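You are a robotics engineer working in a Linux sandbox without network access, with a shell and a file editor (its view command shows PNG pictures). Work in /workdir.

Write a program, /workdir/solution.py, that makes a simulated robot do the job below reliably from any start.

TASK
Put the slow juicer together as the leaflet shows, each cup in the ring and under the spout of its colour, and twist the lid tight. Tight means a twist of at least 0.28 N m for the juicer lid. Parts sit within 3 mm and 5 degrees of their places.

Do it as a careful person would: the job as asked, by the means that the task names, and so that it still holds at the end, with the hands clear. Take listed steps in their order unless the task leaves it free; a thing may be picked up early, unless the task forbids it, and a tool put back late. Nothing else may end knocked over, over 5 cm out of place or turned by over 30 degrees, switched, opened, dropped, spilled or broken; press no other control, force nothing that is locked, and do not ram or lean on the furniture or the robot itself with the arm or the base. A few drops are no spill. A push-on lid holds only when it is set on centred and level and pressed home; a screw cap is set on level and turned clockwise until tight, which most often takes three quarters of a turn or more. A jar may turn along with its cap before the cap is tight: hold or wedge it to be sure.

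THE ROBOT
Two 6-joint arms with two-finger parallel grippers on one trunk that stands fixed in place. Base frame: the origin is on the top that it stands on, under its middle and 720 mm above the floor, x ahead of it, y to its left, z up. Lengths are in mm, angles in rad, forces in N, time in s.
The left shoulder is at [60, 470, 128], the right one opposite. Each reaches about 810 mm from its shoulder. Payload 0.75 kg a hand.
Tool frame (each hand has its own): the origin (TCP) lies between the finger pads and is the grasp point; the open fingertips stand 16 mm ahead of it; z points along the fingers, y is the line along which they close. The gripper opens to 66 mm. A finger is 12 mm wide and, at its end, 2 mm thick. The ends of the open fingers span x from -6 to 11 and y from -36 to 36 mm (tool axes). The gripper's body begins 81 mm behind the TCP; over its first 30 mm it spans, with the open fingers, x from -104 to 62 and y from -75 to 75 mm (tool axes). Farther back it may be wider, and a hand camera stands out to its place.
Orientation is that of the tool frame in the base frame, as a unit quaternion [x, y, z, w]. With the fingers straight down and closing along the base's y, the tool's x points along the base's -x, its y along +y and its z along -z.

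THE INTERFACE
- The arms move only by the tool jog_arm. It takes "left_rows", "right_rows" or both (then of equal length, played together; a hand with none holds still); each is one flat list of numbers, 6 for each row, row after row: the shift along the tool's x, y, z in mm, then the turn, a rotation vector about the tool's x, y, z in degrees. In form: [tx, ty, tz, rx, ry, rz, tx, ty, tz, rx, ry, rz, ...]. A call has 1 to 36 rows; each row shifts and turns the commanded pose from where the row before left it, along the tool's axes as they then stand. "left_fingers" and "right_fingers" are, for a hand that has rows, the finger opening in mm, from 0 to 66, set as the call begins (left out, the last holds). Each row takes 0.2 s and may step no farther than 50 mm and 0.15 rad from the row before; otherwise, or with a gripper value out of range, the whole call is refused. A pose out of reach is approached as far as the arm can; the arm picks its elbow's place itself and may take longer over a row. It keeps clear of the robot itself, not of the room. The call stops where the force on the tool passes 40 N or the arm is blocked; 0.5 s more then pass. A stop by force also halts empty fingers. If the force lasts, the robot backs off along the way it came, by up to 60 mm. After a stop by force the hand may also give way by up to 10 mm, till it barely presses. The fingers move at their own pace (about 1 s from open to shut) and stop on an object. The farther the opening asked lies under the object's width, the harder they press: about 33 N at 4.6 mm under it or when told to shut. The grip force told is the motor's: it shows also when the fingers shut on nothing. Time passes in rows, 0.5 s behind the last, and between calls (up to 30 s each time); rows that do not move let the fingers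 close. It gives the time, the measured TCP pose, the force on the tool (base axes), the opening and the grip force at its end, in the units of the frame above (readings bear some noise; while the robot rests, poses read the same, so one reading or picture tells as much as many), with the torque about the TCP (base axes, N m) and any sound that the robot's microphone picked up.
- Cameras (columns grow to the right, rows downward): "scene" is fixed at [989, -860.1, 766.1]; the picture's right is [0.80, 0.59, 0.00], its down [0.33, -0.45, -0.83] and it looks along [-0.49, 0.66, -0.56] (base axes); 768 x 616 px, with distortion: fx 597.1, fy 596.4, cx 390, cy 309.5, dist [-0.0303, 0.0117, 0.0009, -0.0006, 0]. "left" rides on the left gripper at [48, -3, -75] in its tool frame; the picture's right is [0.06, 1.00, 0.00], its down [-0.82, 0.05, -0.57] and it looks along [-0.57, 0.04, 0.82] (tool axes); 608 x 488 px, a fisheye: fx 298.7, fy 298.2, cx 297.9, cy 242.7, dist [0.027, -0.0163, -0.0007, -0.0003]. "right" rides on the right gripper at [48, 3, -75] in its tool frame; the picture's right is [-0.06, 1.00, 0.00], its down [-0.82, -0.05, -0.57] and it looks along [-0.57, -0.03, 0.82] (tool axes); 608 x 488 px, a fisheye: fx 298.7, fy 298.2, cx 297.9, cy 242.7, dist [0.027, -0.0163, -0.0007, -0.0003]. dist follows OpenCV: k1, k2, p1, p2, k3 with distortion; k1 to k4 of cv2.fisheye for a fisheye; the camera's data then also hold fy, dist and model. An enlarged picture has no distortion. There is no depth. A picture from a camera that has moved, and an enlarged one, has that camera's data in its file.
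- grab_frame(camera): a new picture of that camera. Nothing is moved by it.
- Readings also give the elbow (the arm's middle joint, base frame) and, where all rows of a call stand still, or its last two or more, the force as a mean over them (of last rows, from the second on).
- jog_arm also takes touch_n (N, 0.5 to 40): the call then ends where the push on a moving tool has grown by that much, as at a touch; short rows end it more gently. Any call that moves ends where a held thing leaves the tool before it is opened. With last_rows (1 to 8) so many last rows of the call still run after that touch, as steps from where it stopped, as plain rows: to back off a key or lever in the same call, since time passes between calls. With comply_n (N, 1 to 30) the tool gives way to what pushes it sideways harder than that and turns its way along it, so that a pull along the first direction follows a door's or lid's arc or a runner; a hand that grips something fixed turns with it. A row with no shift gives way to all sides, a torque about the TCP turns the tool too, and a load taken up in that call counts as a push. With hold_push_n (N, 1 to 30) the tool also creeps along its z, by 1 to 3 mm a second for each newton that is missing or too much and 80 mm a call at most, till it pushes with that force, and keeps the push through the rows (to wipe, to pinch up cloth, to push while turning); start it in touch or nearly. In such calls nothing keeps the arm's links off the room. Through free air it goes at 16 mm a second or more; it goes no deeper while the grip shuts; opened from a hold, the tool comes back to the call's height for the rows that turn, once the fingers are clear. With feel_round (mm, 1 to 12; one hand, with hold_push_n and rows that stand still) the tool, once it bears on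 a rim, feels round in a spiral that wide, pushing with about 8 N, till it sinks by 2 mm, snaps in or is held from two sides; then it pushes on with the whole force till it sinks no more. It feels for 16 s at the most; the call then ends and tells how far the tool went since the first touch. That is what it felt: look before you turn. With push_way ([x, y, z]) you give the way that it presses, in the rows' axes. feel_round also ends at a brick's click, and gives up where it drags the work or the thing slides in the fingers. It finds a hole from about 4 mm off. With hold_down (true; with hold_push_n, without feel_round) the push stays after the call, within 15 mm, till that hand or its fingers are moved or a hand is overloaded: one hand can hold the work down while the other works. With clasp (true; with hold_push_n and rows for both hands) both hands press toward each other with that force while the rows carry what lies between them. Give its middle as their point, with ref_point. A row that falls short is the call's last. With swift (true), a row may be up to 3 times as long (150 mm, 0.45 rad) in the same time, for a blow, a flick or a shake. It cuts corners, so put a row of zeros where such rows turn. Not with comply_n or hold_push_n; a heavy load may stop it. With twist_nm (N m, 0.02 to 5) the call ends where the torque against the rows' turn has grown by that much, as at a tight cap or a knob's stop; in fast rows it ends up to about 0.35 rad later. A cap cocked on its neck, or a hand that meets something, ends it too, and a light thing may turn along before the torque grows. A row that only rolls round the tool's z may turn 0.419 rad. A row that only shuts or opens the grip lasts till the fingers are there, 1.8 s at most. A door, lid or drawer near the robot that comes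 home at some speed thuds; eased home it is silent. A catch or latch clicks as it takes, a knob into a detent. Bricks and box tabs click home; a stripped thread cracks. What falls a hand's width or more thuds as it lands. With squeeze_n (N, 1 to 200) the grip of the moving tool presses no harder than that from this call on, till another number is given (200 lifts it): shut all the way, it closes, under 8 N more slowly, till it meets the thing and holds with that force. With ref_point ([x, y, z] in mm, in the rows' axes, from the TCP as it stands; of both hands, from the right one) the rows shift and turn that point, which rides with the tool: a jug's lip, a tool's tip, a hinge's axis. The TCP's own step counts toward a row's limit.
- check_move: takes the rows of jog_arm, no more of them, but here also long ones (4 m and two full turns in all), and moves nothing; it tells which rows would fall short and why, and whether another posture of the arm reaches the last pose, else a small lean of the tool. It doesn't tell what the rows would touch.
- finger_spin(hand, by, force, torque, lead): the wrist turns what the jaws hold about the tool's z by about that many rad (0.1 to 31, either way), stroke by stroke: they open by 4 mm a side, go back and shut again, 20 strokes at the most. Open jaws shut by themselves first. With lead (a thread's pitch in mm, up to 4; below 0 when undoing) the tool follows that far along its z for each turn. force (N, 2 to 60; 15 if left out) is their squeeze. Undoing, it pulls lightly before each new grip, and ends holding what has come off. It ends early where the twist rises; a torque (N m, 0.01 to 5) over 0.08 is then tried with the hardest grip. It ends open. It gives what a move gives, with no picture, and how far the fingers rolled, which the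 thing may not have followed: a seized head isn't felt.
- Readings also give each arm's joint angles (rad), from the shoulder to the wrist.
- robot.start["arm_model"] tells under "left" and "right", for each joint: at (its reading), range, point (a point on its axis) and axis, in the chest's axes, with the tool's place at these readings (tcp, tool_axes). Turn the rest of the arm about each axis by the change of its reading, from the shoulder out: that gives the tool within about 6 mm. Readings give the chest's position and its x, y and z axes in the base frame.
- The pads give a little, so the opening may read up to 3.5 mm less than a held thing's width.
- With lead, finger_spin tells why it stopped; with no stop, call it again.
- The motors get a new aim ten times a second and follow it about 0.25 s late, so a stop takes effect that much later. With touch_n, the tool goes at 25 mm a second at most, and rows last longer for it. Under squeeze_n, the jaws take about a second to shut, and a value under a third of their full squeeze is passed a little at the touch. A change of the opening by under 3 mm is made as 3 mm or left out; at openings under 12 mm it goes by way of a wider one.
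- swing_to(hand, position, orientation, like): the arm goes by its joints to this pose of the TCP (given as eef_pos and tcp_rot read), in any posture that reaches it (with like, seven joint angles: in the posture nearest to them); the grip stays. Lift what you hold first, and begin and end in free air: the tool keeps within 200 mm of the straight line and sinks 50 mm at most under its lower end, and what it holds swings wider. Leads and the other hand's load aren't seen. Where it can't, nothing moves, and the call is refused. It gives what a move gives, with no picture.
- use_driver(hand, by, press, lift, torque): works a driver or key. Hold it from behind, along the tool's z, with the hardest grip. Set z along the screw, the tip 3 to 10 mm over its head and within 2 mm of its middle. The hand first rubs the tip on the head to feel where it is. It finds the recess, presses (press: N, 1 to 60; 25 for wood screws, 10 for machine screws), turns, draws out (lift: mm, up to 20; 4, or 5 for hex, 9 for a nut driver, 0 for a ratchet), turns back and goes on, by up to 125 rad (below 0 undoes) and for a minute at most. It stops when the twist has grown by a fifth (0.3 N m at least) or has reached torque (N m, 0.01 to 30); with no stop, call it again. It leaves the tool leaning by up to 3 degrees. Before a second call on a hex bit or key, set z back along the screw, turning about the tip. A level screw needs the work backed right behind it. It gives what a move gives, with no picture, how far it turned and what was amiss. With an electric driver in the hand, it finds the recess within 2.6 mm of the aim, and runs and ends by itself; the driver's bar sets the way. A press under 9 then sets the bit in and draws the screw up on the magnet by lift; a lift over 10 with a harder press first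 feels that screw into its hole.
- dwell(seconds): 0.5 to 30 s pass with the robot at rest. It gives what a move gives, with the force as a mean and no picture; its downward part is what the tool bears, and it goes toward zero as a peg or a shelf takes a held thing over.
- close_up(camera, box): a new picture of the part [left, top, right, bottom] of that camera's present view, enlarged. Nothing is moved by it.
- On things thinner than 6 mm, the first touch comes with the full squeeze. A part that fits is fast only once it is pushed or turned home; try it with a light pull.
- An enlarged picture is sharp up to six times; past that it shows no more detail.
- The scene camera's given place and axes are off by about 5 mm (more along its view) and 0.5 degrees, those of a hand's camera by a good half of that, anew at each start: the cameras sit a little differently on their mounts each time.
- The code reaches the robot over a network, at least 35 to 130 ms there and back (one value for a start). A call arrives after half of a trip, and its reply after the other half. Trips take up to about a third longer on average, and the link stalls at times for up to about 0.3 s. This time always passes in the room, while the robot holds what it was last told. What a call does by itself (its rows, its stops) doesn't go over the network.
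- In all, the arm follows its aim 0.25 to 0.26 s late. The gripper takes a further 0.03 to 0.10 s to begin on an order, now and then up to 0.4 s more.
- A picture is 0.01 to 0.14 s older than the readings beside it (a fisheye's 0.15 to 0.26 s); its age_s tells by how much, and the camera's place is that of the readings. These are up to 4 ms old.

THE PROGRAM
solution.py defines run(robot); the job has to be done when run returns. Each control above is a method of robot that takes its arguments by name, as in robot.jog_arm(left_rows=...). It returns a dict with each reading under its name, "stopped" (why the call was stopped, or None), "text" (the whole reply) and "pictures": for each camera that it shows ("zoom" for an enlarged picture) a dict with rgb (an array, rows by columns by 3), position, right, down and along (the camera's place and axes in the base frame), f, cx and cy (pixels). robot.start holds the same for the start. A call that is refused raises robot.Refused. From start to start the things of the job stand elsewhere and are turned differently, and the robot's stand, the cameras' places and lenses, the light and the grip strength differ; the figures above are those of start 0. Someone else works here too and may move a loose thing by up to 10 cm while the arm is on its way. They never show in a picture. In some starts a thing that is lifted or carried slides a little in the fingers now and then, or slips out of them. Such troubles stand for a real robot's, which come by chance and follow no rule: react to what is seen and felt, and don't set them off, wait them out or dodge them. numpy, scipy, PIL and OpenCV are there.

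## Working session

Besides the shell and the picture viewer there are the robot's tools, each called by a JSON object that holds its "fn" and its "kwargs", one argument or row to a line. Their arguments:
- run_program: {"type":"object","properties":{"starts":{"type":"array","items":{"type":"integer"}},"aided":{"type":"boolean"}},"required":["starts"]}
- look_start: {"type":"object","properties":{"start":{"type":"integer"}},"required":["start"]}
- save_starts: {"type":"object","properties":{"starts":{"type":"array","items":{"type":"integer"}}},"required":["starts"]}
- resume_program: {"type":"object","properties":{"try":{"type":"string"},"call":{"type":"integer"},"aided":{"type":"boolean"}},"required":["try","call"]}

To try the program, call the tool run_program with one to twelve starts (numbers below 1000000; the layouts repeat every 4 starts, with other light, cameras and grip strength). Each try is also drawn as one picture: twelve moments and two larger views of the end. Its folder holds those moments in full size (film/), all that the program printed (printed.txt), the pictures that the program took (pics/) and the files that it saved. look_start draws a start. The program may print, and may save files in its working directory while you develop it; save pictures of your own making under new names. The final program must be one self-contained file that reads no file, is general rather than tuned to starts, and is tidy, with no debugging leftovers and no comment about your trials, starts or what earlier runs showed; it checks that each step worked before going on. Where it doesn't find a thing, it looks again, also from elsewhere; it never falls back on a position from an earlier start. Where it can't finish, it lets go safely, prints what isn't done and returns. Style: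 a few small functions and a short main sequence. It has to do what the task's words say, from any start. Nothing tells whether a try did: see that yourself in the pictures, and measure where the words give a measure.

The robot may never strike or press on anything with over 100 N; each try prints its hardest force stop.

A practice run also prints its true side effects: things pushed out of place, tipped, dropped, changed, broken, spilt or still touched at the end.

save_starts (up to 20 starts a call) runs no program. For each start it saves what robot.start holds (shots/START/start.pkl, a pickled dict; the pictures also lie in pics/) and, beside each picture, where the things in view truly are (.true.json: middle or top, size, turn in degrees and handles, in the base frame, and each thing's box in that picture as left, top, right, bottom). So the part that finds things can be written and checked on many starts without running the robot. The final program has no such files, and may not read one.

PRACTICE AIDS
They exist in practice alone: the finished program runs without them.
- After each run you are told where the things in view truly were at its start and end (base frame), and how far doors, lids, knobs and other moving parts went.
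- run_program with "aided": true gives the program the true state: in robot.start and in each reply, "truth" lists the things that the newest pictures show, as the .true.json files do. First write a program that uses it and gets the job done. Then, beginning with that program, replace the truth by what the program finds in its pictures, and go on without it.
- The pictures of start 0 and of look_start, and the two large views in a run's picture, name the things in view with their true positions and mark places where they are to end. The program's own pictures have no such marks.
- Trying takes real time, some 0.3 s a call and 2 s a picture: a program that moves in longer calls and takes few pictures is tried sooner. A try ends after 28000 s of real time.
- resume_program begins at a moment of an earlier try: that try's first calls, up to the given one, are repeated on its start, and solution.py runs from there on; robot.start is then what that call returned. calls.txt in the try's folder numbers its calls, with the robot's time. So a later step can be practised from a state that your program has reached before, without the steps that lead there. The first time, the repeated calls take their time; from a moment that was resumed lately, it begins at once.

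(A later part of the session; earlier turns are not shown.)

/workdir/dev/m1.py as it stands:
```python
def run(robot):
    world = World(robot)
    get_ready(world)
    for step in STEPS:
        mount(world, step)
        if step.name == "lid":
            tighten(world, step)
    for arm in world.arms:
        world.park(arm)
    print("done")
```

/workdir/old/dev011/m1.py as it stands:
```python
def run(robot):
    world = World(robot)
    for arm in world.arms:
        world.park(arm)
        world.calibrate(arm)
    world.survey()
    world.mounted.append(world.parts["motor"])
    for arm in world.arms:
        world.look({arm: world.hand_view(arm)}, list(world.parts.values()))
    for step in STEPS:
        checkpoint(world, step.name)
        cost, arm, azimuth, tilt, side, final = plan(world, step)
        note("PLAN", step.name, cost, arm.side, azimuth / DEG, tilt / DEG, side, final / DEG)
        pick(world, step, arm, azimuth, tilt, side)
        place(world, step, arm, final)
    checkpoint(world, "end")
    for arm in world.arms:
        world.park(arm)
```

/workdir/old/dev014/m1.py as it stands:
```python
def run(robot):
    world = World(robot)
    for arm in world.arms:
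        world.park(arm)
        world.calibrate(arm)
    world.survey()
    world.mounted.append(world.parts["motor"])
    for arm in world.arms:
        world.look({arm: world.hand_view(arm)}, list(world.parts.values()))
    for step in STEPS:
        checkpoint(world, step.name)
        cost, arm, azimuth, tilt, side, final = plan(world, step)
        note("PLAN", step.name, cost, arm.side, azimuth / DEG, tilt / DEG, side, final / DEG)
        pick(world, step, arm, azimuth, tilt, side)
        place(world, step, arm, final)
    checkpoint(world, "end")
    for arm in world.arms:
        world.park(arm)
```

```bash
cd /workdir; awk '/CHECKPOINT drum/{f=1} f' runs/020_start2/log.txt | cut -c1-200 | head -22; ls runs/020_start2 | grep 'look01[12]' | tr '\n' ' '; echo; awk '/CHECKPOINT drum/{f=1} f' runs/020_start6/log.txt | cut -c1-200 | head -16
```

```text
[100|114] CHECKPOINT drum 100
[101|114]  look drum s:81/ est [ -84.3 -323.     8.5    0. ] TRUE [ -85. -324.    8.    0.]
[101|114] PLAN drum 0.84 right 69.64 57.14 60.00 -1
[102|116] travel left gap 28 up 20.00 0.00 q [-0.8 -0.1  1.6  0.   0.8 -0. ] 0
[104|119]   arrived [ 0.2 -0.9 -0.3  0.1 -0.3 -0. ]
[105|119]  look drum l:68/78,63,80,97 [2.7 0.4] est [ -84.5 -323.3    8.     0. ] TRUE [ -85. -324.    8.    0.]
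[106|122] travel right gap 28 up 20.00 0.00 q [-0.2  0.1  2.   1.2  1.2 -2. ] 0
[108|126]   arrived [ 1.2  0.8  1.4 -0.   0.1  0.1]
[110|126]  look drum s:80/95,74|r:85/81,80,75,73,66 [0.9 0.6] [0.5 0.2] [0.9 0. ] est [ -84.7 -323.6    7.6    0. ] TRUE [ -85. -324.    8.    0.]
[113|129]  look drum s:80/95,78|r:76/71,87,70,82,61 [1.6 0.2] [0.3 0. ] [0.8 0. ] est [ -84.5 -323.4    7.9    0. ] TRUE [ -85. -324.    8.    0.]
[115|134]       steer [ 16.7   0.    9.8 -12.4 -17.9  -7.8] [ 0. -0.  0.] [ 4.4 -3.9  6.8  0.9 -0.4 -0.8] [-3.1 -5.  18.2]
[116|136]       steer [13.   4.2  9.3 -8.9 -8.8 -6.6] [0. 0. 0.] [ 4.5 -3.7  6.8  0.2 -0.9 -0.9] [ 0.7 -7.8 24. ]
[117|137]       steer [ 9.  10.6  5.1 -8.3  4.1 -0.5] [0. 0. 0.] [ 4.5 -2.9  6.9  0.3 -1.  -0.7] [ 2.3 -9.1 28.4]
[118|138]       steer [  7.7   9.4   5.6 -10.6   2.3   2.7] [0. 0. 0.] [ 1.9  2.   6.6  0.6 -0.6  0.1] [ 0.1 -7.6 31.6]
[119|139]       steer [  0.    7.5   0.  -17.4  -5.9   9.9] [-0.  0. -0.] [ 1.9  1.9  6.   0.6 -0.1 -0.3] [-1.2 -7.  37.7]
[121|139]  BADLOOK drum s:46/96,78|r:46/57,80,64,88,50 [1.3 0.2] [3.1 0.7] [0.3 0. ] est [ -84.  -320.4    7.2    0. ] TRUE [ -85. -317.    8.    0.]
[121|139]  look drum s:82/96,77|r:66/58,82,64,88,55 [1.1 0.2] [0.9 0.1] [0.7 0. ] est [ -84.7 -316.6    7.6    0. ] TRUE [ -85. -317.    8.    0.]
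[122|144] STOPPED stopped in row 3 (right hand): the force on the tool passed its limit at 42 N (the readings are from after the stop); the commanded pose is now the measured one
[122|144] TROUBLE stopped in row 3 (right hand): the force on the tool passed its limit at 42 N (the readings are from after the stop); the commanded pose is now the measured one
[122|144] CHECKPOINT trouble 122
[125|149] travel right gap 28 up 0.00 0.00 q [ 0.  -0.4  1.6  0.   1.7  0. ] 0.01
[127|155]   arrived [-0.6  1.  -0.3 -0.2 -0.2  0.1]
look0110.jpg look0113.jpg look0121.jpg look0121b.jpg look0128.jpg look0129.jpg 
[119|154] CHECKPOINT drum 119
[120|154]  look drum s:86/ est [ -84.5 -324.4    8.1    0. ] TRUE [ -85. -324.    8.    0.]
[120|154] PLAN drum 0.95 right 80.63 68.72 60.00 1
[121|157] travel left gap 28 up 20.00 0.00 q [-0.8 -0.1  1.6  0.   0.8 -0. ] 0
[123|160]   arrived [ 0.2  1.5  1.9  0.  -0.2  0.5]
[124|160]  look motor l:72/65,51,66,75 [5.3 0.9] est [0. 0. 0. 0.] TRUE [0. 0. 0. 0.]
[125|163] travel right gap 28 up 20.00 0.00 q [-0.2 -0.1  2.3  1.1  1.3 -2.1] 0
[127|167]   arrived [-0.7  0.5  2.4 -0.   0.2  0.6]
[129|167]  look drum s:84/69|r:61/72,58,68,55,52,66 [3.1 0.7] [0.6 0.9] [0.6 0. ] est [ -84.9 -324.5    7.5    0. ] TRUE [ -85. -324.    8.    0.]
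[132|172]  look drum s:83/59|r:62/72,82,52,50,66,45 [1.8 0.2] [0.1 0. ] [0.4 0. ] est [ -84.8 -324.4    7.6    0. ] TRUE [ -85. -324.    8.    0.]
[134|176]       steer [  0.    5.3   8.1 -10.   -5.7   8.3] [-0.  0.  0.] [ 3.5  1.4  6.2  0.8 -1.3 -0. ] [-1.7 -2.7 18.1]
[135|178]       steer [  0.    5.3   6.  -14.9  -4.1  14. ] [-0.  0.  0.] [ 3.4  1.4  5.9  0.5 -1.4 -0. ] [ 1.8 -2.2 20.4]
[136|179]       steer [  0.    6.    5.2 -13.9  -1.9  14.8] [-0.  0.  0.] [ 2.8  1.4  5.8  0.4 -1.1  0.1] [ 1.4 -0.8 27.1]
[137|180]       steer [ 0.   5.9  7.  -8.1 -4.2  8.4] [-0.  0.  0.] [ 2.9  1.3  5.4  0.3 -1.   0.3] [ 5.3 -0.7 32. ]
[138|181]       steer [ 0.   4.   8.7 -5.6 -4.5  8.3] [-0.  0.  0.] [ 2.8  1.3  5.3  0.3 -1.   0.2] [ 8.  -1.2 35.2]
[140|181]  look drum s:84/62|r:51/35,59,68,10,71,23 [0.8 0.5] [3.7 1. ] [0.8 0. ] est [ -82.1 -321.9    7.1    0. ] TRUE [ -82. -322.    8.    0.]
```

View /workdir/runs/020_start2/film.png

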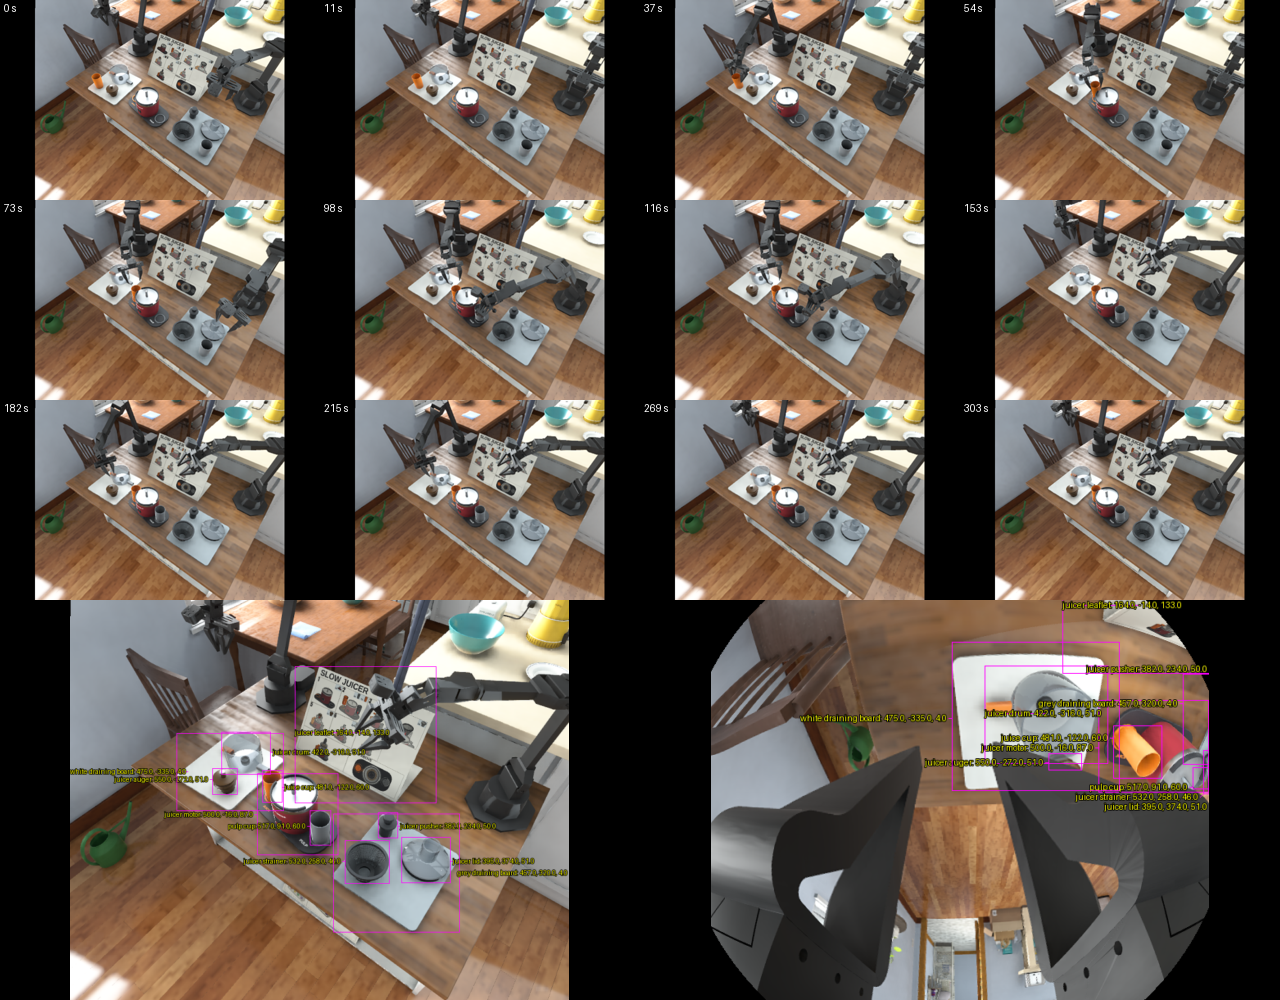

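```bash
cd /workdir && ls dev && wc -l dev/p*.py dev/m1.py
```

```text
a_err.py
a_err2.py
a_j2.py
a_j3.py
a_j4.py
a_j5.py
a_j6.py
a_j7.py
a_j8.py
a_j9.py
a_joint.py
a_lag.py
a_t.py
build.sh
dbg.py
fing.py
geo1.py
geo2.py
geo3.py
geo4.py
geo5.py
geo6.py
geo7.py
geo8.py
geo9.py
lib.py
m1.py
mont.py
p1_geo.py
p2_shape.py
p3_parts.py
p4_fit.py
p5_find.py
p6_arm.py
p7_world.py
p8_job.py
plot.py
replay011.py
resume.py
summ.sh
t_find.py
t_hand.py
t_look.py
t_plan.py
v_look.py
x1.py
x2.py
x3.py
x4.py
x5.py
x6.py
x7.py
   73 dev/p1_geo.py
  105 dev/p2_shape.py
   90 dev/p3_parts.py
  203 dev/p4_fit.py
   71 dev/p5_find.py
  228 dev/p6_arm.py
  236 dev/p7_world.py
  405 dev/p8_job.py
   14 dev/plot.py
   10 dev/m1.py
 1435 total
```

```bash
cd /workdir && cat dev/p1*.py dev/p2*.py dev/p3*.py
```

```text
"""Assemble the slow juicer: cups, drum, strainer, auger, lid (twisted tight), pusher.

Lengths are in mm.  A pose is a 4 x 4 matrix; a part's origin is the middle of its foot, z up.
The arms' readings are too rough for the fits, so every grasp and placement is steered by
fitting edge models of the parts to enlarged pictures of the scene camera and the hand cameras.
"""
from dataclasses import dataclass, replace
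from itertools import product

import cv2
import numpy as np
from scipy.spatial import ConvexHull
from scipy.spatial.transform import Rotation

UP = np.array([0.0, 0.0, 1.0])
DEG = np.pi / 180


# ---------------------------------------------------------------- poses

def pose(p=(0, 0, 0), turn=(0, 0, 0)):
    T = np.eye(4)
    T[:3, :3] = Rotation.from_rotvec(turn).as_matrix()
    T[:3, 3] = p
    return T


def about(point, turn, shift=(0, 0, 0)):
    """The motion that turns about a point and then shifts."""
    return pose(np.add(point, shift), turn) @ pose(-np.asarray(point, float))


def apply(T, points):
    return np.asarray(points, float) @ T[:3, :3].T + T[:3, 3]


def inv(T):
    return np.linalg.inv(T)


def norm(v):
    return np.linalg.norm(v, axis=-1)


def unit(v):
    return v / np.maximum(norm(v)[..., None], 1e-9)


def rotvec(T):
    return Rotation.from_matrix(T[:3, :3]).as_rotvec()


def twist(T):
    """A small motion as six numbers: mm and degrees."""
    return np.r_[T[:3, 3], rotvec(T) / DEG]


def motion(numbers):
    return pose(numbers[:3], numbers[3:] * DEG)


def heading(v):
    return np.arctan2(v[1], v[0])


def wrap(angle):
    return (angle + np.pi) % (2 * np.pi) - np.pi


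def lean(T):
    return np.arccos(np.clip(T[2, 2], -1, 1))


# ---------------------------------------------------------------- shapes

class Shape:
    """Edges to look for (points, tangents, cone sides) and the solids that hide edges.

    `bulk` lists the (radius, height) of cylinders that enclose it, the widest first.  A shape is
    `handed` if its turn about z matters; `orange` and `grey` are spots of those colours, and `veil`
    is what hides or pales colours.  The edge that has to fit into the part below lies at `fit_height`."""

    def __init__(self, *bulk, handed=False, fit_height=0):
        self.bulk, self.handed, self.fit_height = bulk, handed, fit_height
        self.radius, self.height = (bulk[0][0], bulk[-1][1]) if bulk else (0, 0)
        self.points, self.tangents = np.zeros((0, 3)), np.zeros((0, 3))
        self.sides, self.cones, self.hulls = [], [], []
        self.orange, self.grey, self.veil = np.zeros((0, 3)), np.zeros((0, 3)), self

    def path(self, corners, spacing=3.0):
        corners = np.asarray(corners, float)
        run = np.r_[0, np.cumsum(norm(np.diff(corners, axis=0)))]
        count = max(int(run[-1] / spacing), 1)
        at = (np.arange(count) + 0.5) * run[-1] / count
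        leg = np.searchsorted(run, at) - 1
        along = unit(corners[leg + 1] - corners[leg])
        self.points = np.r_[self.points, corners[leg] + along * (at - run[leg])[:, None]]
        self.tangents = np.r_[self.tangents, along]
        return self

    def circles(self, *circles, x=0.0, span=(0, 360)):
        for r, z in circles:
            self.path(ring(r, z, x, 200, span), np.clip(r / 8, 1.5, 4))
        return self

    def walls(self, *profile):
        """Turned surfaces whose outline is an edge."""
        self.sides += [(*a, *b) for a, b in zip(profile, profile[1:])]
        return self

    def solid(self, *profile):
        """Turned surfaces that can't be seen through."""
        self.cones += [(*a, *b) for a, b in zip(profile, profile[1:])]
        return self

    def block(self, corners):
        self.hulls.append(ConvexHull(corners).equations)
        return self

    def edges(self, eye):
        """Edge points and their tangents, as seen from a point in the shape's frame."""
        points, tangents = [self.points], [self.tangents]
        for r0, z0, r1, z1 in self.sides:
            cos = (r0 + (r1 - r0) / (z1 - z0) * (eye[2] - z0)) / max(norm(eye[:2]), 1e-6)
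            if abs(cos) >= 1:
                continue
            count = max(int(abs(z1 - z0) / 2.5), 1)
            share = (np.arange(count)[:, None] + 0.5) / count
            for a in heading(eye) + np.array([1, -1]) * np.arccos(cos):
                low = np.array([r0 * np.cos(a), r0 * np.sin(a), z0])
                high = np.array([r1 * np.cos(a), r1 * np.sin(a), z1])
                points.append(low + share * (high - low))
                tangents.append(np.tile(unit(high - low), (count, 1)))
        return np.concatenate(points), np.concatenate(tangents)

    def hides(self, points, eye):
        """Which of the points lie behind the shape's solids (all in the shape's frame)."""
        far = norm(eye - points)
        ray = unit(eye - points)
        hidden = np.zeros(len(points), bool)
        with np.errstate(divide="ignore", invalid="ignore"):
            for r0, z0, r1, z1 in self.cones:
                if z0 == z1:
                    t = (z0 - points[:, 2]) / ray[:, 2]
                    r = norm(points[:, :2] + t[:, None] * ray[:, :2])
                    hidden |= (t > 1) & (t < far) & ((r - r0) * (r - r1) < 0)
                    continue
                slope = (r1 - r0) / (z1 - z0)
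                r, grow = r0 + slope * (points[:, 2] - z0), slope * ray[:, 2]
                a = (ray[:, :2] ** 2).sum(1) - grow ** 2
                b = (ray[:, :2] * points[:, :2]).sum(1) - r * grow
                root = np.sqrt(b * b - a * ((points[:, :2] ** 2).sum(1) - r * r))
                for t in ((-b - root) / a, (-b + root) / a):
                    z = points[:, 2] + t * ray[:, 2]
                    hidden |= (t > 1) & (t < far) & ((z - z0) * (z - z1) < 0)
            for faces in self.hulls:
                rate = ray @ faces[:, :3].T + 1e-12
                t = -(points @ faces[:, :3].T + faces[:, 3]) / rate
                enter = np.where(rate < 0, t, 1).max(1)
                leave = np.where(rate > 0, t, np.inf).min(1)
                hidden |= np.maximum(enter, 1) < np.minimum(leave, far)
        return hidden


class Body:
    def __init__(self, shape, T=None, name=""):
        self.shape, self.T, self.name = shape, T, name


def box(x, y, z):
    return np.array([(a, b, c) for a in x for b in y for c in z], float)


def ring(r, z, x=0.0, count=24, span=(0, 360)):
    a = np.linspace(*span, count) * DEG
    return np.c_[x + r * np.cos(a), r * np.sin(a), z + 0 * a]


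RING_X = 108.0          # the orange ring and spout lie along -x, the grey ones along +x
BOARD_Z = 8.0


def cup_shape(colour):
    shape = (Shape((29, 95)).circles((24.6, 0), (29, 95), (26.9, 95)).walls((25.6, 1), (29, 95))
             .solid((0, 0), (24.6, 0), (25.5, 1), (28.9, 95)))
    setattr(shape, colour, np.r_[ring(26.5, 25), ring(27.5, 50), ring(28.5, 75), ring(26, 85)])
    return shape


def drum_shape():
    shape = (Shape((62, 85), handed=True)
             .circles((60.5, 0), (61.9, 85), (58.9, 85), (14.8, 14), (10.4, 14), (16.2, 4.4))
             .walls((61.9, 3), (61.9, 85)).solid((16, 4), (16, 11), (14.6, 14), (10.4, 14)))
    for way in (1, -1):
        shape.block(box((62 * way, 103 * way), (-9.6, 9.6), (4, 18)))
        shape.path(box([103 * way], (-7.4, 7.4), (6.2, 15.8))[[0, 1, 3, 2, 0]], 2)
        for _, y, z in box([0], (-9.8, 9.8), (4, 18)):
            shape.path(box((62 * way, 103 * way), [y], [z]), 2)
    shape.grey = box(range(68, 100, 5), (-4, 4), [19])
    shape.orange, shape.veil = shape.grey * [-1, 1, 1], Shape().solid((62, 0), (62, 85))
    return shape


def strainer_shape():
    return (Shape((58, 75), fit_height=66)
            .circles((58, 75), (51, 75), (58, 66), (51, 66), (29.6, 0), (30, 8)).walls((30.5, 9), (52.3, 66))
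            .solid((17, 0), (29.6, 0), (30, 8), (52.2, 66), (58, 66), (58, 75), (51, 75), (51, 66)))


def auger_shape():
    return (Shape((41, 63), (9, 85)).circles((8.8, 84.3), (9, 63), (36.3, 59.9), (21, 0))
            .walls((9, 63), (9, 84)).walls((21, 0), (36.3, 59.9))
            .solid((0, 0), (21, 0), (36.3, 59.9), (9, 63), (9, 84.5), (0, 84.5)))


def lid_shape():
    return (Shape((66.5, 31), (25, 85))
            .circles((66.4, 0.2), (66.4, 12.2), (24.5, 84.9), (20.6, 84.9), (24.5, 30.2))
            .walls((24.5, 31), (24.5, 84)).walls((66.4, 0.5), (66.4, 12))
            .solid((66.3, 0.2), (66.3, 12.2)))


def pusher_shape():
    return (Shape((27, 58), (16, 84)).circles((19.4, 0.7), (27, 53.6), (26.8, 57.6), (15.5, 83.3), (15.9, 73.1))
            .walls((19.6, 2), (19.6, 53)).walls((11, 60), (11, 72)).walls((16, 74), (16, 82))
            .solid((0, 0), (19.4, 0.7), (19.5, 53.6), (27, 53.6), (26.8, 57.6), (11, 58), (11, 73.1),
                   (15.9, 73.1), (15.5, 83.3), (0, 83.3)))


def motor_shape():
    shape = (Shape((69, 134), (8, 173), handed=True).circles((66.1, 11.2), (68.5, 111.8), (67.8, 124.1))
             .walls((66.2, 12), (68.4, 111)).walls((6.8, 126), (6.8, 168))
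             .solid((66, 11.2), (68.3, 111.8), (67.7, 124), (0, 124)))
    for span in ((11.5, 168.5), (191.5, 348.5)):
        shape.circles((63.35, 133.7), (67.75, 133.7), span=span)
    for x in (-RING_X, RING_X):
        shape.circles((31.1, 17.1), (27.5, 17.1), x=x)
    corner = ring(50, 11.3, 92, 7, (0, 90)) + [0, 19, 0]
    half = np.r_[corner, corner[::-1] * [-1, 1, 1]]
    shape.path(np.r_[half, half * [-1, -1, 1], half[:1]], 5)
    shape.orange, shape.grey = ring(29.3, 17, -RING_X), ring(29.3, 17, RING_X)
    return shape


def finger_edges(width):
    """The fingers' outline as their own camera sees it (tool frame)."""
    shape, y = Shape(), width / 2
    for side in ([1, 1, 1], [1, -1, 1]):
        shape.path(np.array([(9.1, y - 0.25, 16), (-0.5, y - 0.25, 16), (-19.4, y + 4.8, -40)]) * side, 1.2)
        shape.path(np.array([(9.1, y + 1.4, 16), (17.2, y + 16.7, -22)]) * side, 1.2)
    return shape


def gripper_blocks(width):
    """Corners of convex blocks that make up a gripper (tool frame); the fingers come first."""
    y = width / 2
    finger = np.r_[box((-2, 10), (y, y + 2), [16]), box((-15, 18), (y + 2, y + 18), [-22]),
                   box((-26, 24), (y + 4, y + 38), [-48]), box((-30, 28), (y + 4, y + 42), [-81])]
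    return [finger, finger * [1, -1, 1], box((-30, 35), (-75, 75), (-111, -81)),
            box((-104, -30), (-25, 25), (-125, -81)), box((35, 62), (-20, 20), (-111, -90)),
            box((-35, 35), (-40, 40), (-230, -111))]


SHAPES = {"motor": motor_shape(), "strainer": strainer_shape(), "lid": lid_shape(),
          "drum": drum_shape(), "juice cup": cup_shape("orange"), "pulp cup": cup_shape("grey"),
          "pusher": pusher_shape(), "auger": auger_shape()}
```

```bash
cd /workdir && cat dev/p4*.py dev/p5*.py
```

```text
# ---------------------------------------------------------------- pictures and model fitting

class View:
    """A picture with its camera's lens and pose (x right, y down, z along)."""

    def __init__(self, picture):
        self.T = np.eye(4)
        axes = np.column_stack([picture[k] for k in ("right", "down", "along")])
        self.T[:3, :3] = Rotation.from_matrix(axes).as_matrix()
        self.T[:3, 3] = picture["position"]
        self.focal = np.array([picture["f"], picture.get("fy", picture["f"])])
        self.middle = np.array([picture["cx"], picture["cy"]])
        self.model, self.dist = picture.get("model"), picture.get("dist")
        self.rgb = np.asarray(picture["rgb"])
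        self.size = np.array(self.rgb.shape[1::-1])
        self.tone = np.log(self.rgb.astype(np.float32) + 40)      # brings out dark edges
        self.blurs, self.maps = {}, {}

    def project(self, points):
        p = (np.asarray(points, float) - self.T[:3, 3]) @ self.T[:3, :3]
        if self.model == "fisheye":
            off = np.arctan2(norm(p[..., :2]), p[..., 2])
            bent = np.minimum(off, 1.5) ** 2
            flat = unit(p[..., :2]) * (off * np.polyval([*self.dist[::-1], 1], bent))[..., None]
            return self.middle + self.focal * flat
        flat = p[..., :2] / np.maximum(p[..., 2:], 1e-3)
        if self.dist is not None:
            k1, k2, p1, p2, k3 = self.dist
            x, y = flat[..., 0], flat[..., 1]
            rr = np.minimum(x * x + y * y, 2)
            skew = np.stack([2 * p1 * x * y + p2 * (rr + 2 * x * x),
                             p1 * (rr + 2 * y * y) + 2 * p2 * x * y], -1)
            flat = flat * np.polyval([k3, k2, k1, 1], rr)[..., None] + skew
        return self.middle + self.focal * flat

    def shows(self, pixels, margin=4):
        inside = ((pixels > margin) & (pixels < self.size - 1 - margin)).all(-1)
        if self.model == "fisheye":
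            inside &= norm((pixels - self.middle) / self.focal) < 1.08
        return inside

    def sample(self, pixels, blur):
        """Blurred tones at an array (a, b, 2) of pixels."""
        level = 2 ** (round(2 * np.log2(blur)) / 2)
        if level not in self.blurs:
            self.blurs[level] = cv2.GaussianBlur(self.tone, (0, 0), level)
        return cv2.remap(self.blurs[level], pixels.astype(np.float32), None, cv2.INTER_LINEAR,
                         borderMode=cv2.BORDER_REPLICATE)

    def edge_strength(self, pixels, normals, grain):
        """How clear an edge with these normals lies within `grain` pixels of the pixels."""
        scale = 2 ** (round(2 * np.log2(max(grain, 1))) / 2)
        if scale not in self.maps:
            small = cv2.resize(self.tone, None, None, 1 / scale, 1 / scale, cv2.INTER_AREA)
            du, dv = (cv2.Sobel(cv2.GaussianBlur(small, (0, 0), 0.7), -1, *order) / 6
                      for order in ((1, 0), (0, 1)))
            rises = [norm(du * np.cos(a) + dv * np.sin(a)) for a in np.arange(8, dtype="f") * np.pi / 8]
            maps = [np.maximum(rise - rises[k - 4], 0) for k, rise in enumerate(rises)]
            maps = [m / (m + 0.08) for m in maps]
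            maps = [(m + cv2.dilate(m, np.ones((3, 3)))) / 2 - cv2.GaussianBlur(m, (0, 0), 4) for m in maps]
            self.maps[scale] = np.pad(maps, ((0, 0), (1, 1), (1, 1)))
        maps = self.maps[scale]
        way = np.rint(heading(normals.T) * 8 / np.pi).astype(int) % 8
        cells = np.clip((pixels + 0.5) / scale + 1, 0, np.array(maps.shape[:0:-1]) - 1).astype(int)
        return maps[way, cells[..., 1], cells[..., 0]]


def visible_edges(view, body, others):
    """The body's edge points that the view shows: places, pixels and normals in the picture."""
    eye = view.T[:3, 3]
    points, tangents = body.shape.edges(apply(inv(body.T), eye))
    points, tangents = apply(body.T, points), tangents @ body.T[:3, :3].T
    keep = view.shows(view.project(points))
    for other in others:
        if keep.any():
            back = inv(other.T)
            keep[keep] = ~other.shape.hides(apply(back, points[keep]), apply(back, eye))
    points, tangents = points[keep], tangents[keep]
    pixels = view.project(points)
    along = unit(view.project(points + 0.1 * tangents) - pixels)
    return points, pixels, along[:, ::-1] * [1, -1]


class Freedom:
    """Views and bodies that may move as one: by `shift` mm, and by `turn` degrees about a pivot."""

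    def __init__(self, members, pivot, shift, turn):
        self.members, self.pivot = members, np.array(pivot, float)
        self.spread = np.r_[np.ones(3) * shift, np.ones(3) * turn * DEG]
        self.moved = np.zeros(6)

    def flow(self, view, body, points, lens):
        """How the body's points move in the picture, for each of the six ways to move."""
        sign = (body in self.members) - (view in self.members)
        turning = np.cross((points - self.pivot)[:, None], lens)
        return sign * np.concatenate([lens, turning], 2) * self.spread

    def move(self, amount):
        step = amount * self.spread
        for member in self.members:
            member.T = about(self.pivot, step[3:], step[:3]) @ member.T
        self.pivot, self.moved = self.pivot + step[:3], self.moved + amount


class Sighting:
    """A body's edges in a view; `zoom` is in pixels per mm, `flow` in pixels per freedom."""

    def __init__(self, view, body, others, freedoms):
        self.view, self.body = view, body
        points, self.pixels, self.normals = visible_edges(view, body, others)
        lens = np.stack([(view.project(points + 0.1 * axis) - self.pixels) / 0.1 for axis in np.eye(3)], 2)
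        self.count = len(points)
        self.zoom = np.median(norm(lens)) if self.count else 0
        self.flow = np.concatenate([f.flow(view, body, points, lens) for f in freedoms], 2)

    def crossings(self, step):
        """Place (in steps) and strength of the picture's edges across each of the model's points."""
        ticks = np.arange(-9, 10)
        across = self.pixels[:, None] + self.normals[:, None] * step * ticks[:, None]
        along = (self.normals[:, ::-1] * [1, -1])[:, None] * max(step, 1.5)
        tone = sum(self.view.sample(across + k * along, max(0.7 * step, 0.7)) for k in (-1, 0, 1)) / 3
        rise = norm(tone[:, 2:] - tone[:, :-2]) * max(1, 1 / step)
        rise /= rise + 0.08
        low, mid, high = rise[:, :-2], rise[:, 1:-1], rise[:, 2:]
        top = (mid > low) & (mid >= high) & (mid > 0.2)
        return ticks[2:-2] + top * 0.5 * (high - low) / np.maximum(2 * mid - low - high, 1e-6), top * mid

    def match(self):
        """The share of the model's points that lie on an edge; nan if it is out of sight."""
        if self.count < 12:
            return np.nan
        place, strength = self.crossings(max(self.zoom / 8, 0.5))
        return np.mean((strength * (abs(place) < 2)).max(1) > 0.25)


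def search(sightings, moved, grain, rng):
    """The best of many random moves, drawn ever closer round the best ones so far."""
    picks = [rng.permutation(s.count)[:int(5 * s.count ** 0.5)] for s in sightings]
    flow = np.concatenate([s.flow[pick] / s.zoom / grain for s, pick in zip(sightings, picks)])
    cover = np.linalg.inv(np.eye(len(moved)) + np.einsum("nia,nib->ab", flow, flow) / len(flow) / 150)
    best = 0 * moved
    for draws in (3000, 1000, 700, 700, 700):
        tries = best + rng.standard_normal((draws, len(best))) @ np.linalg.cholesky(cover).T
        tries[0] = best
        score = sum(s.view.edge_strength(s.pixels[pick] + np.tensordot(tries, s.flow[pick], (1, 2)),
                                         s.normals[pick], grain * s.zoom).sum(1)
                    for s, pick in zip(sightings, picks))
        elite = tries[np.argsort(0.002 * ((tries + moved) ** 2).sum(1) - score / len(flow))[:25]]
        best = elite[0]
        cover = 0.6 * (elite - best).T @ (elite - best) / len(elite) + 0.1 * cover
    return best


def settle(sightings, moved, grain):
    """Least squares on the edges near the model's, in a window that narrows."""
    steps = [max(grain * s.zoom, 0.5) for s in sightings]
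    place, strength = map(np.concatenate, zip(*(s.crossings(step) for s, step in zip(sightings, steps))))
    slopes = np.concatenate([np.einsum("ni,nia->na", s.normals, s.flow) / step
                             for s, step in zip(sightings, steps)])
    amount = 0 * moved
    for width in (2, 2, 1.5, 1.5, 1.2, 1.2):
        miss = place - (slopes @ amount)[:, None]
        share = strength ** 2 * np.exp(-0.5 * (miss / width) ** 2)
        share /= (share.sum(1, keepdims=True) + 0.1) * (3 * width) ** 2
        matrix = np.eye(len(amount)) + slopes.T @ (slopes * share.sum(1, keepdims=True))
        amount = amount + np.linalg.solve(matrix, slopes.T @ (share * miss).sum(1) - moved - amount)
    return amount


def fit(views, bodies, others, freedoms, reach, tries=1):
    """Move the freedoms till the bodies' edges lie on the pictures', from up to `reach` mm off.

    `others` only hide edges.  Returns each body's match in each view."""
    def sight(everything=False):
        found = [Sighting(view, body, bodies + others, freedoms) for view in views for body in bodies]
        return [s for s in found if everything or s.count > 2 and s.flow.any()]

    def move(method, *details):
        sightings = sight()
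        if sightings:
            amount = method(sightings, np.concatenate([f.moved for f in freedoms]), *details)
            for freedom, part in zip(freedoms, amount.reshape(-1, 6)):
                freedom.move(part)

    movers = freedoms + [member for f in freedoms for member in f.members]
    start, results = [dict(vars(thing)) for thing in movers], []
    for seed in range(tries):
        for thing, state in zip(movers, start):
            vars(thing).update(state)
        for grain in reach / 16 / 2 ** np.arange(6):
            if grain > 0.3:
                move(search, grain, np.random.default_rng(seed))
            if grain > 0.15:
                move(settle, 0.8 * grain)
        for _ in range(2):
            move(settle, 0.125)
        score = sum(np.nan_to_num(s.match() - 0.4) * s.count ** 0.5 for s in sight())
        results.append((score, [dict(vars(thing)) for thing in movers]))
    for thing, state in zip(movers, max(results, key=lambda result: result[0])[1]):
        vars(thing).update(state)
    return np.reshape([s.match() for s in sight(True)], (len(views), len(bodies)))


# ---------------------------------------------------------------- searching a picture for a part

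def edge_maps(view, blur):
    """Edge strength across each of 8 directions, less what all directions have in common."""
    tone = cv2.GaussianBlur(np.log(view.rgb.astype(np.float32) + 40), (0, 0), blur)
    du, dv = (cv2.Sobel(tone, -1, *order) * blur / 4 for order in ((1, 0), (0, 1)))
    rises = [norm(du * np.cos(a) + dv * np.sin(a)) for a in np.arange(8, dtype="f") * np.pi / 8]
    maps = [np.maximum(rise - rises[k - 4], 0) for k, rise in enumerate(rises)]
    maps = [m / (m + 0.08) for m in maps]
    return np.array([cv2.dilate(m, np.ones((2 * round(blur) + 1,) * 2)) -
                     cv2.GaussianBlur(m, (0, 0), 6 * blur) for m in maps])


def lookup(view, table, points, *lead):
    """The entries of a picture-shaped table at the points' pixels; 0 outside the picture."""
    pixels = view.project(points)
    u, v = np.moveaxis(np.clip(np.rint(pixels), 0, view.size - 1).astype(int), -1, 0)
    return table[(*lead, v, u)] * view.shows(pixels, 1)


def colour_score(view, body, others=()):
    """How well the body's orange and grey spots agree with the picture, from -1 to 1."""
    red, blue = view.rgb[..., 0].astype(float), view.rgb[..., 2].astype(float)
    warmth = np.clip(((red - blue) / (red + blue + 20) - 0.22) * 5, -1, 1)
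    spots = apply(body.T, np.r_[body.shape.orange, body.shape.grey])
    signs = np.r_[np.ones(len(body.shape.orange)), -np.ones(len(body.shape.grey))]
    for other in [body, *others]:
        back = inv(other.T)
        signs *= ~other.shape.veil.hides(apply(back, spots), apply(back, view.T[:3, 3]))
    return lookup(view, warmth, spots) @ signs / max(abs(signs).sum(), 6)


def both_ways(T):
    return T, T @ pose(turn=np.pi * UP)


def scores(view, maps, body, shifts):
    """How well the body's edges match the picture when it is shifted by each of the shifts."""
    points, _, normals = visible_edges(view, body, [body])
    if len(points) < 20:
        return np.zeros(len(shifts))
    some = slice(None, None, len(points) // 150 + 1)
    bins = np.rint(np.arctan2(normals[some, 1], normals[some, 0]) * 8 / np.pi).astype(int) % 8
    return lookup(view, maps, points[some] + shifts[:, None], bins).mean(1)


def candidates(view, name, area, z, count):
    """The likeliest upright poses of a part with its foot at height z in ((x0, x1), (y0, y1))."""
    shape = SHAPES[name]
    middle = np.r_[np.mean(area, axis=1), z]
    pixel = norm(middle - view.T[:3, 3]) / view.focal[0]
    maps = edge_maps(view, max(0.7, 1.1 / pixel))
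    tile = box(np.arange(-39, 40, 3), np.arange(-39, 40, 3), [0])
    fine = box(np.arange(-3, 4, 1.5), np.arange(-3, 4, 1.5), [0])
    centres = box(*(np.arange(low + 39, high + 40, 81) for low, high in area), [z])
    places = (centres[:, None] + tile).reshape(-1, 3)
    rough = np.concatenate([scores(view, maps, Body(shape, pose(c)), tile) for c in centres])
    found = []
    for _ in range(3 * count):
        place = places[rough.argmax()]
        rough[norm(places - place) < 12] = -1
        options = []
        for yaw in np.arange(0, 360, 5 if shape.handed else 360) * DEG:
            body = Body(shape, pose(place, yaw * UP))
            score = scores(view, maps, body, fine)
            options.append((score.max(), pose(place + fine[score.argmax()], yaw * UP)))
        score, T = max(options, key=lambda option: option[0])
        found.append((score + 0.1 * max(colour_score(view, Body(shape, way)) for way in both_ways(T)), T))
    return [T for _, T in sorted(found, key=lambda option: -option[0])[:count]]
```

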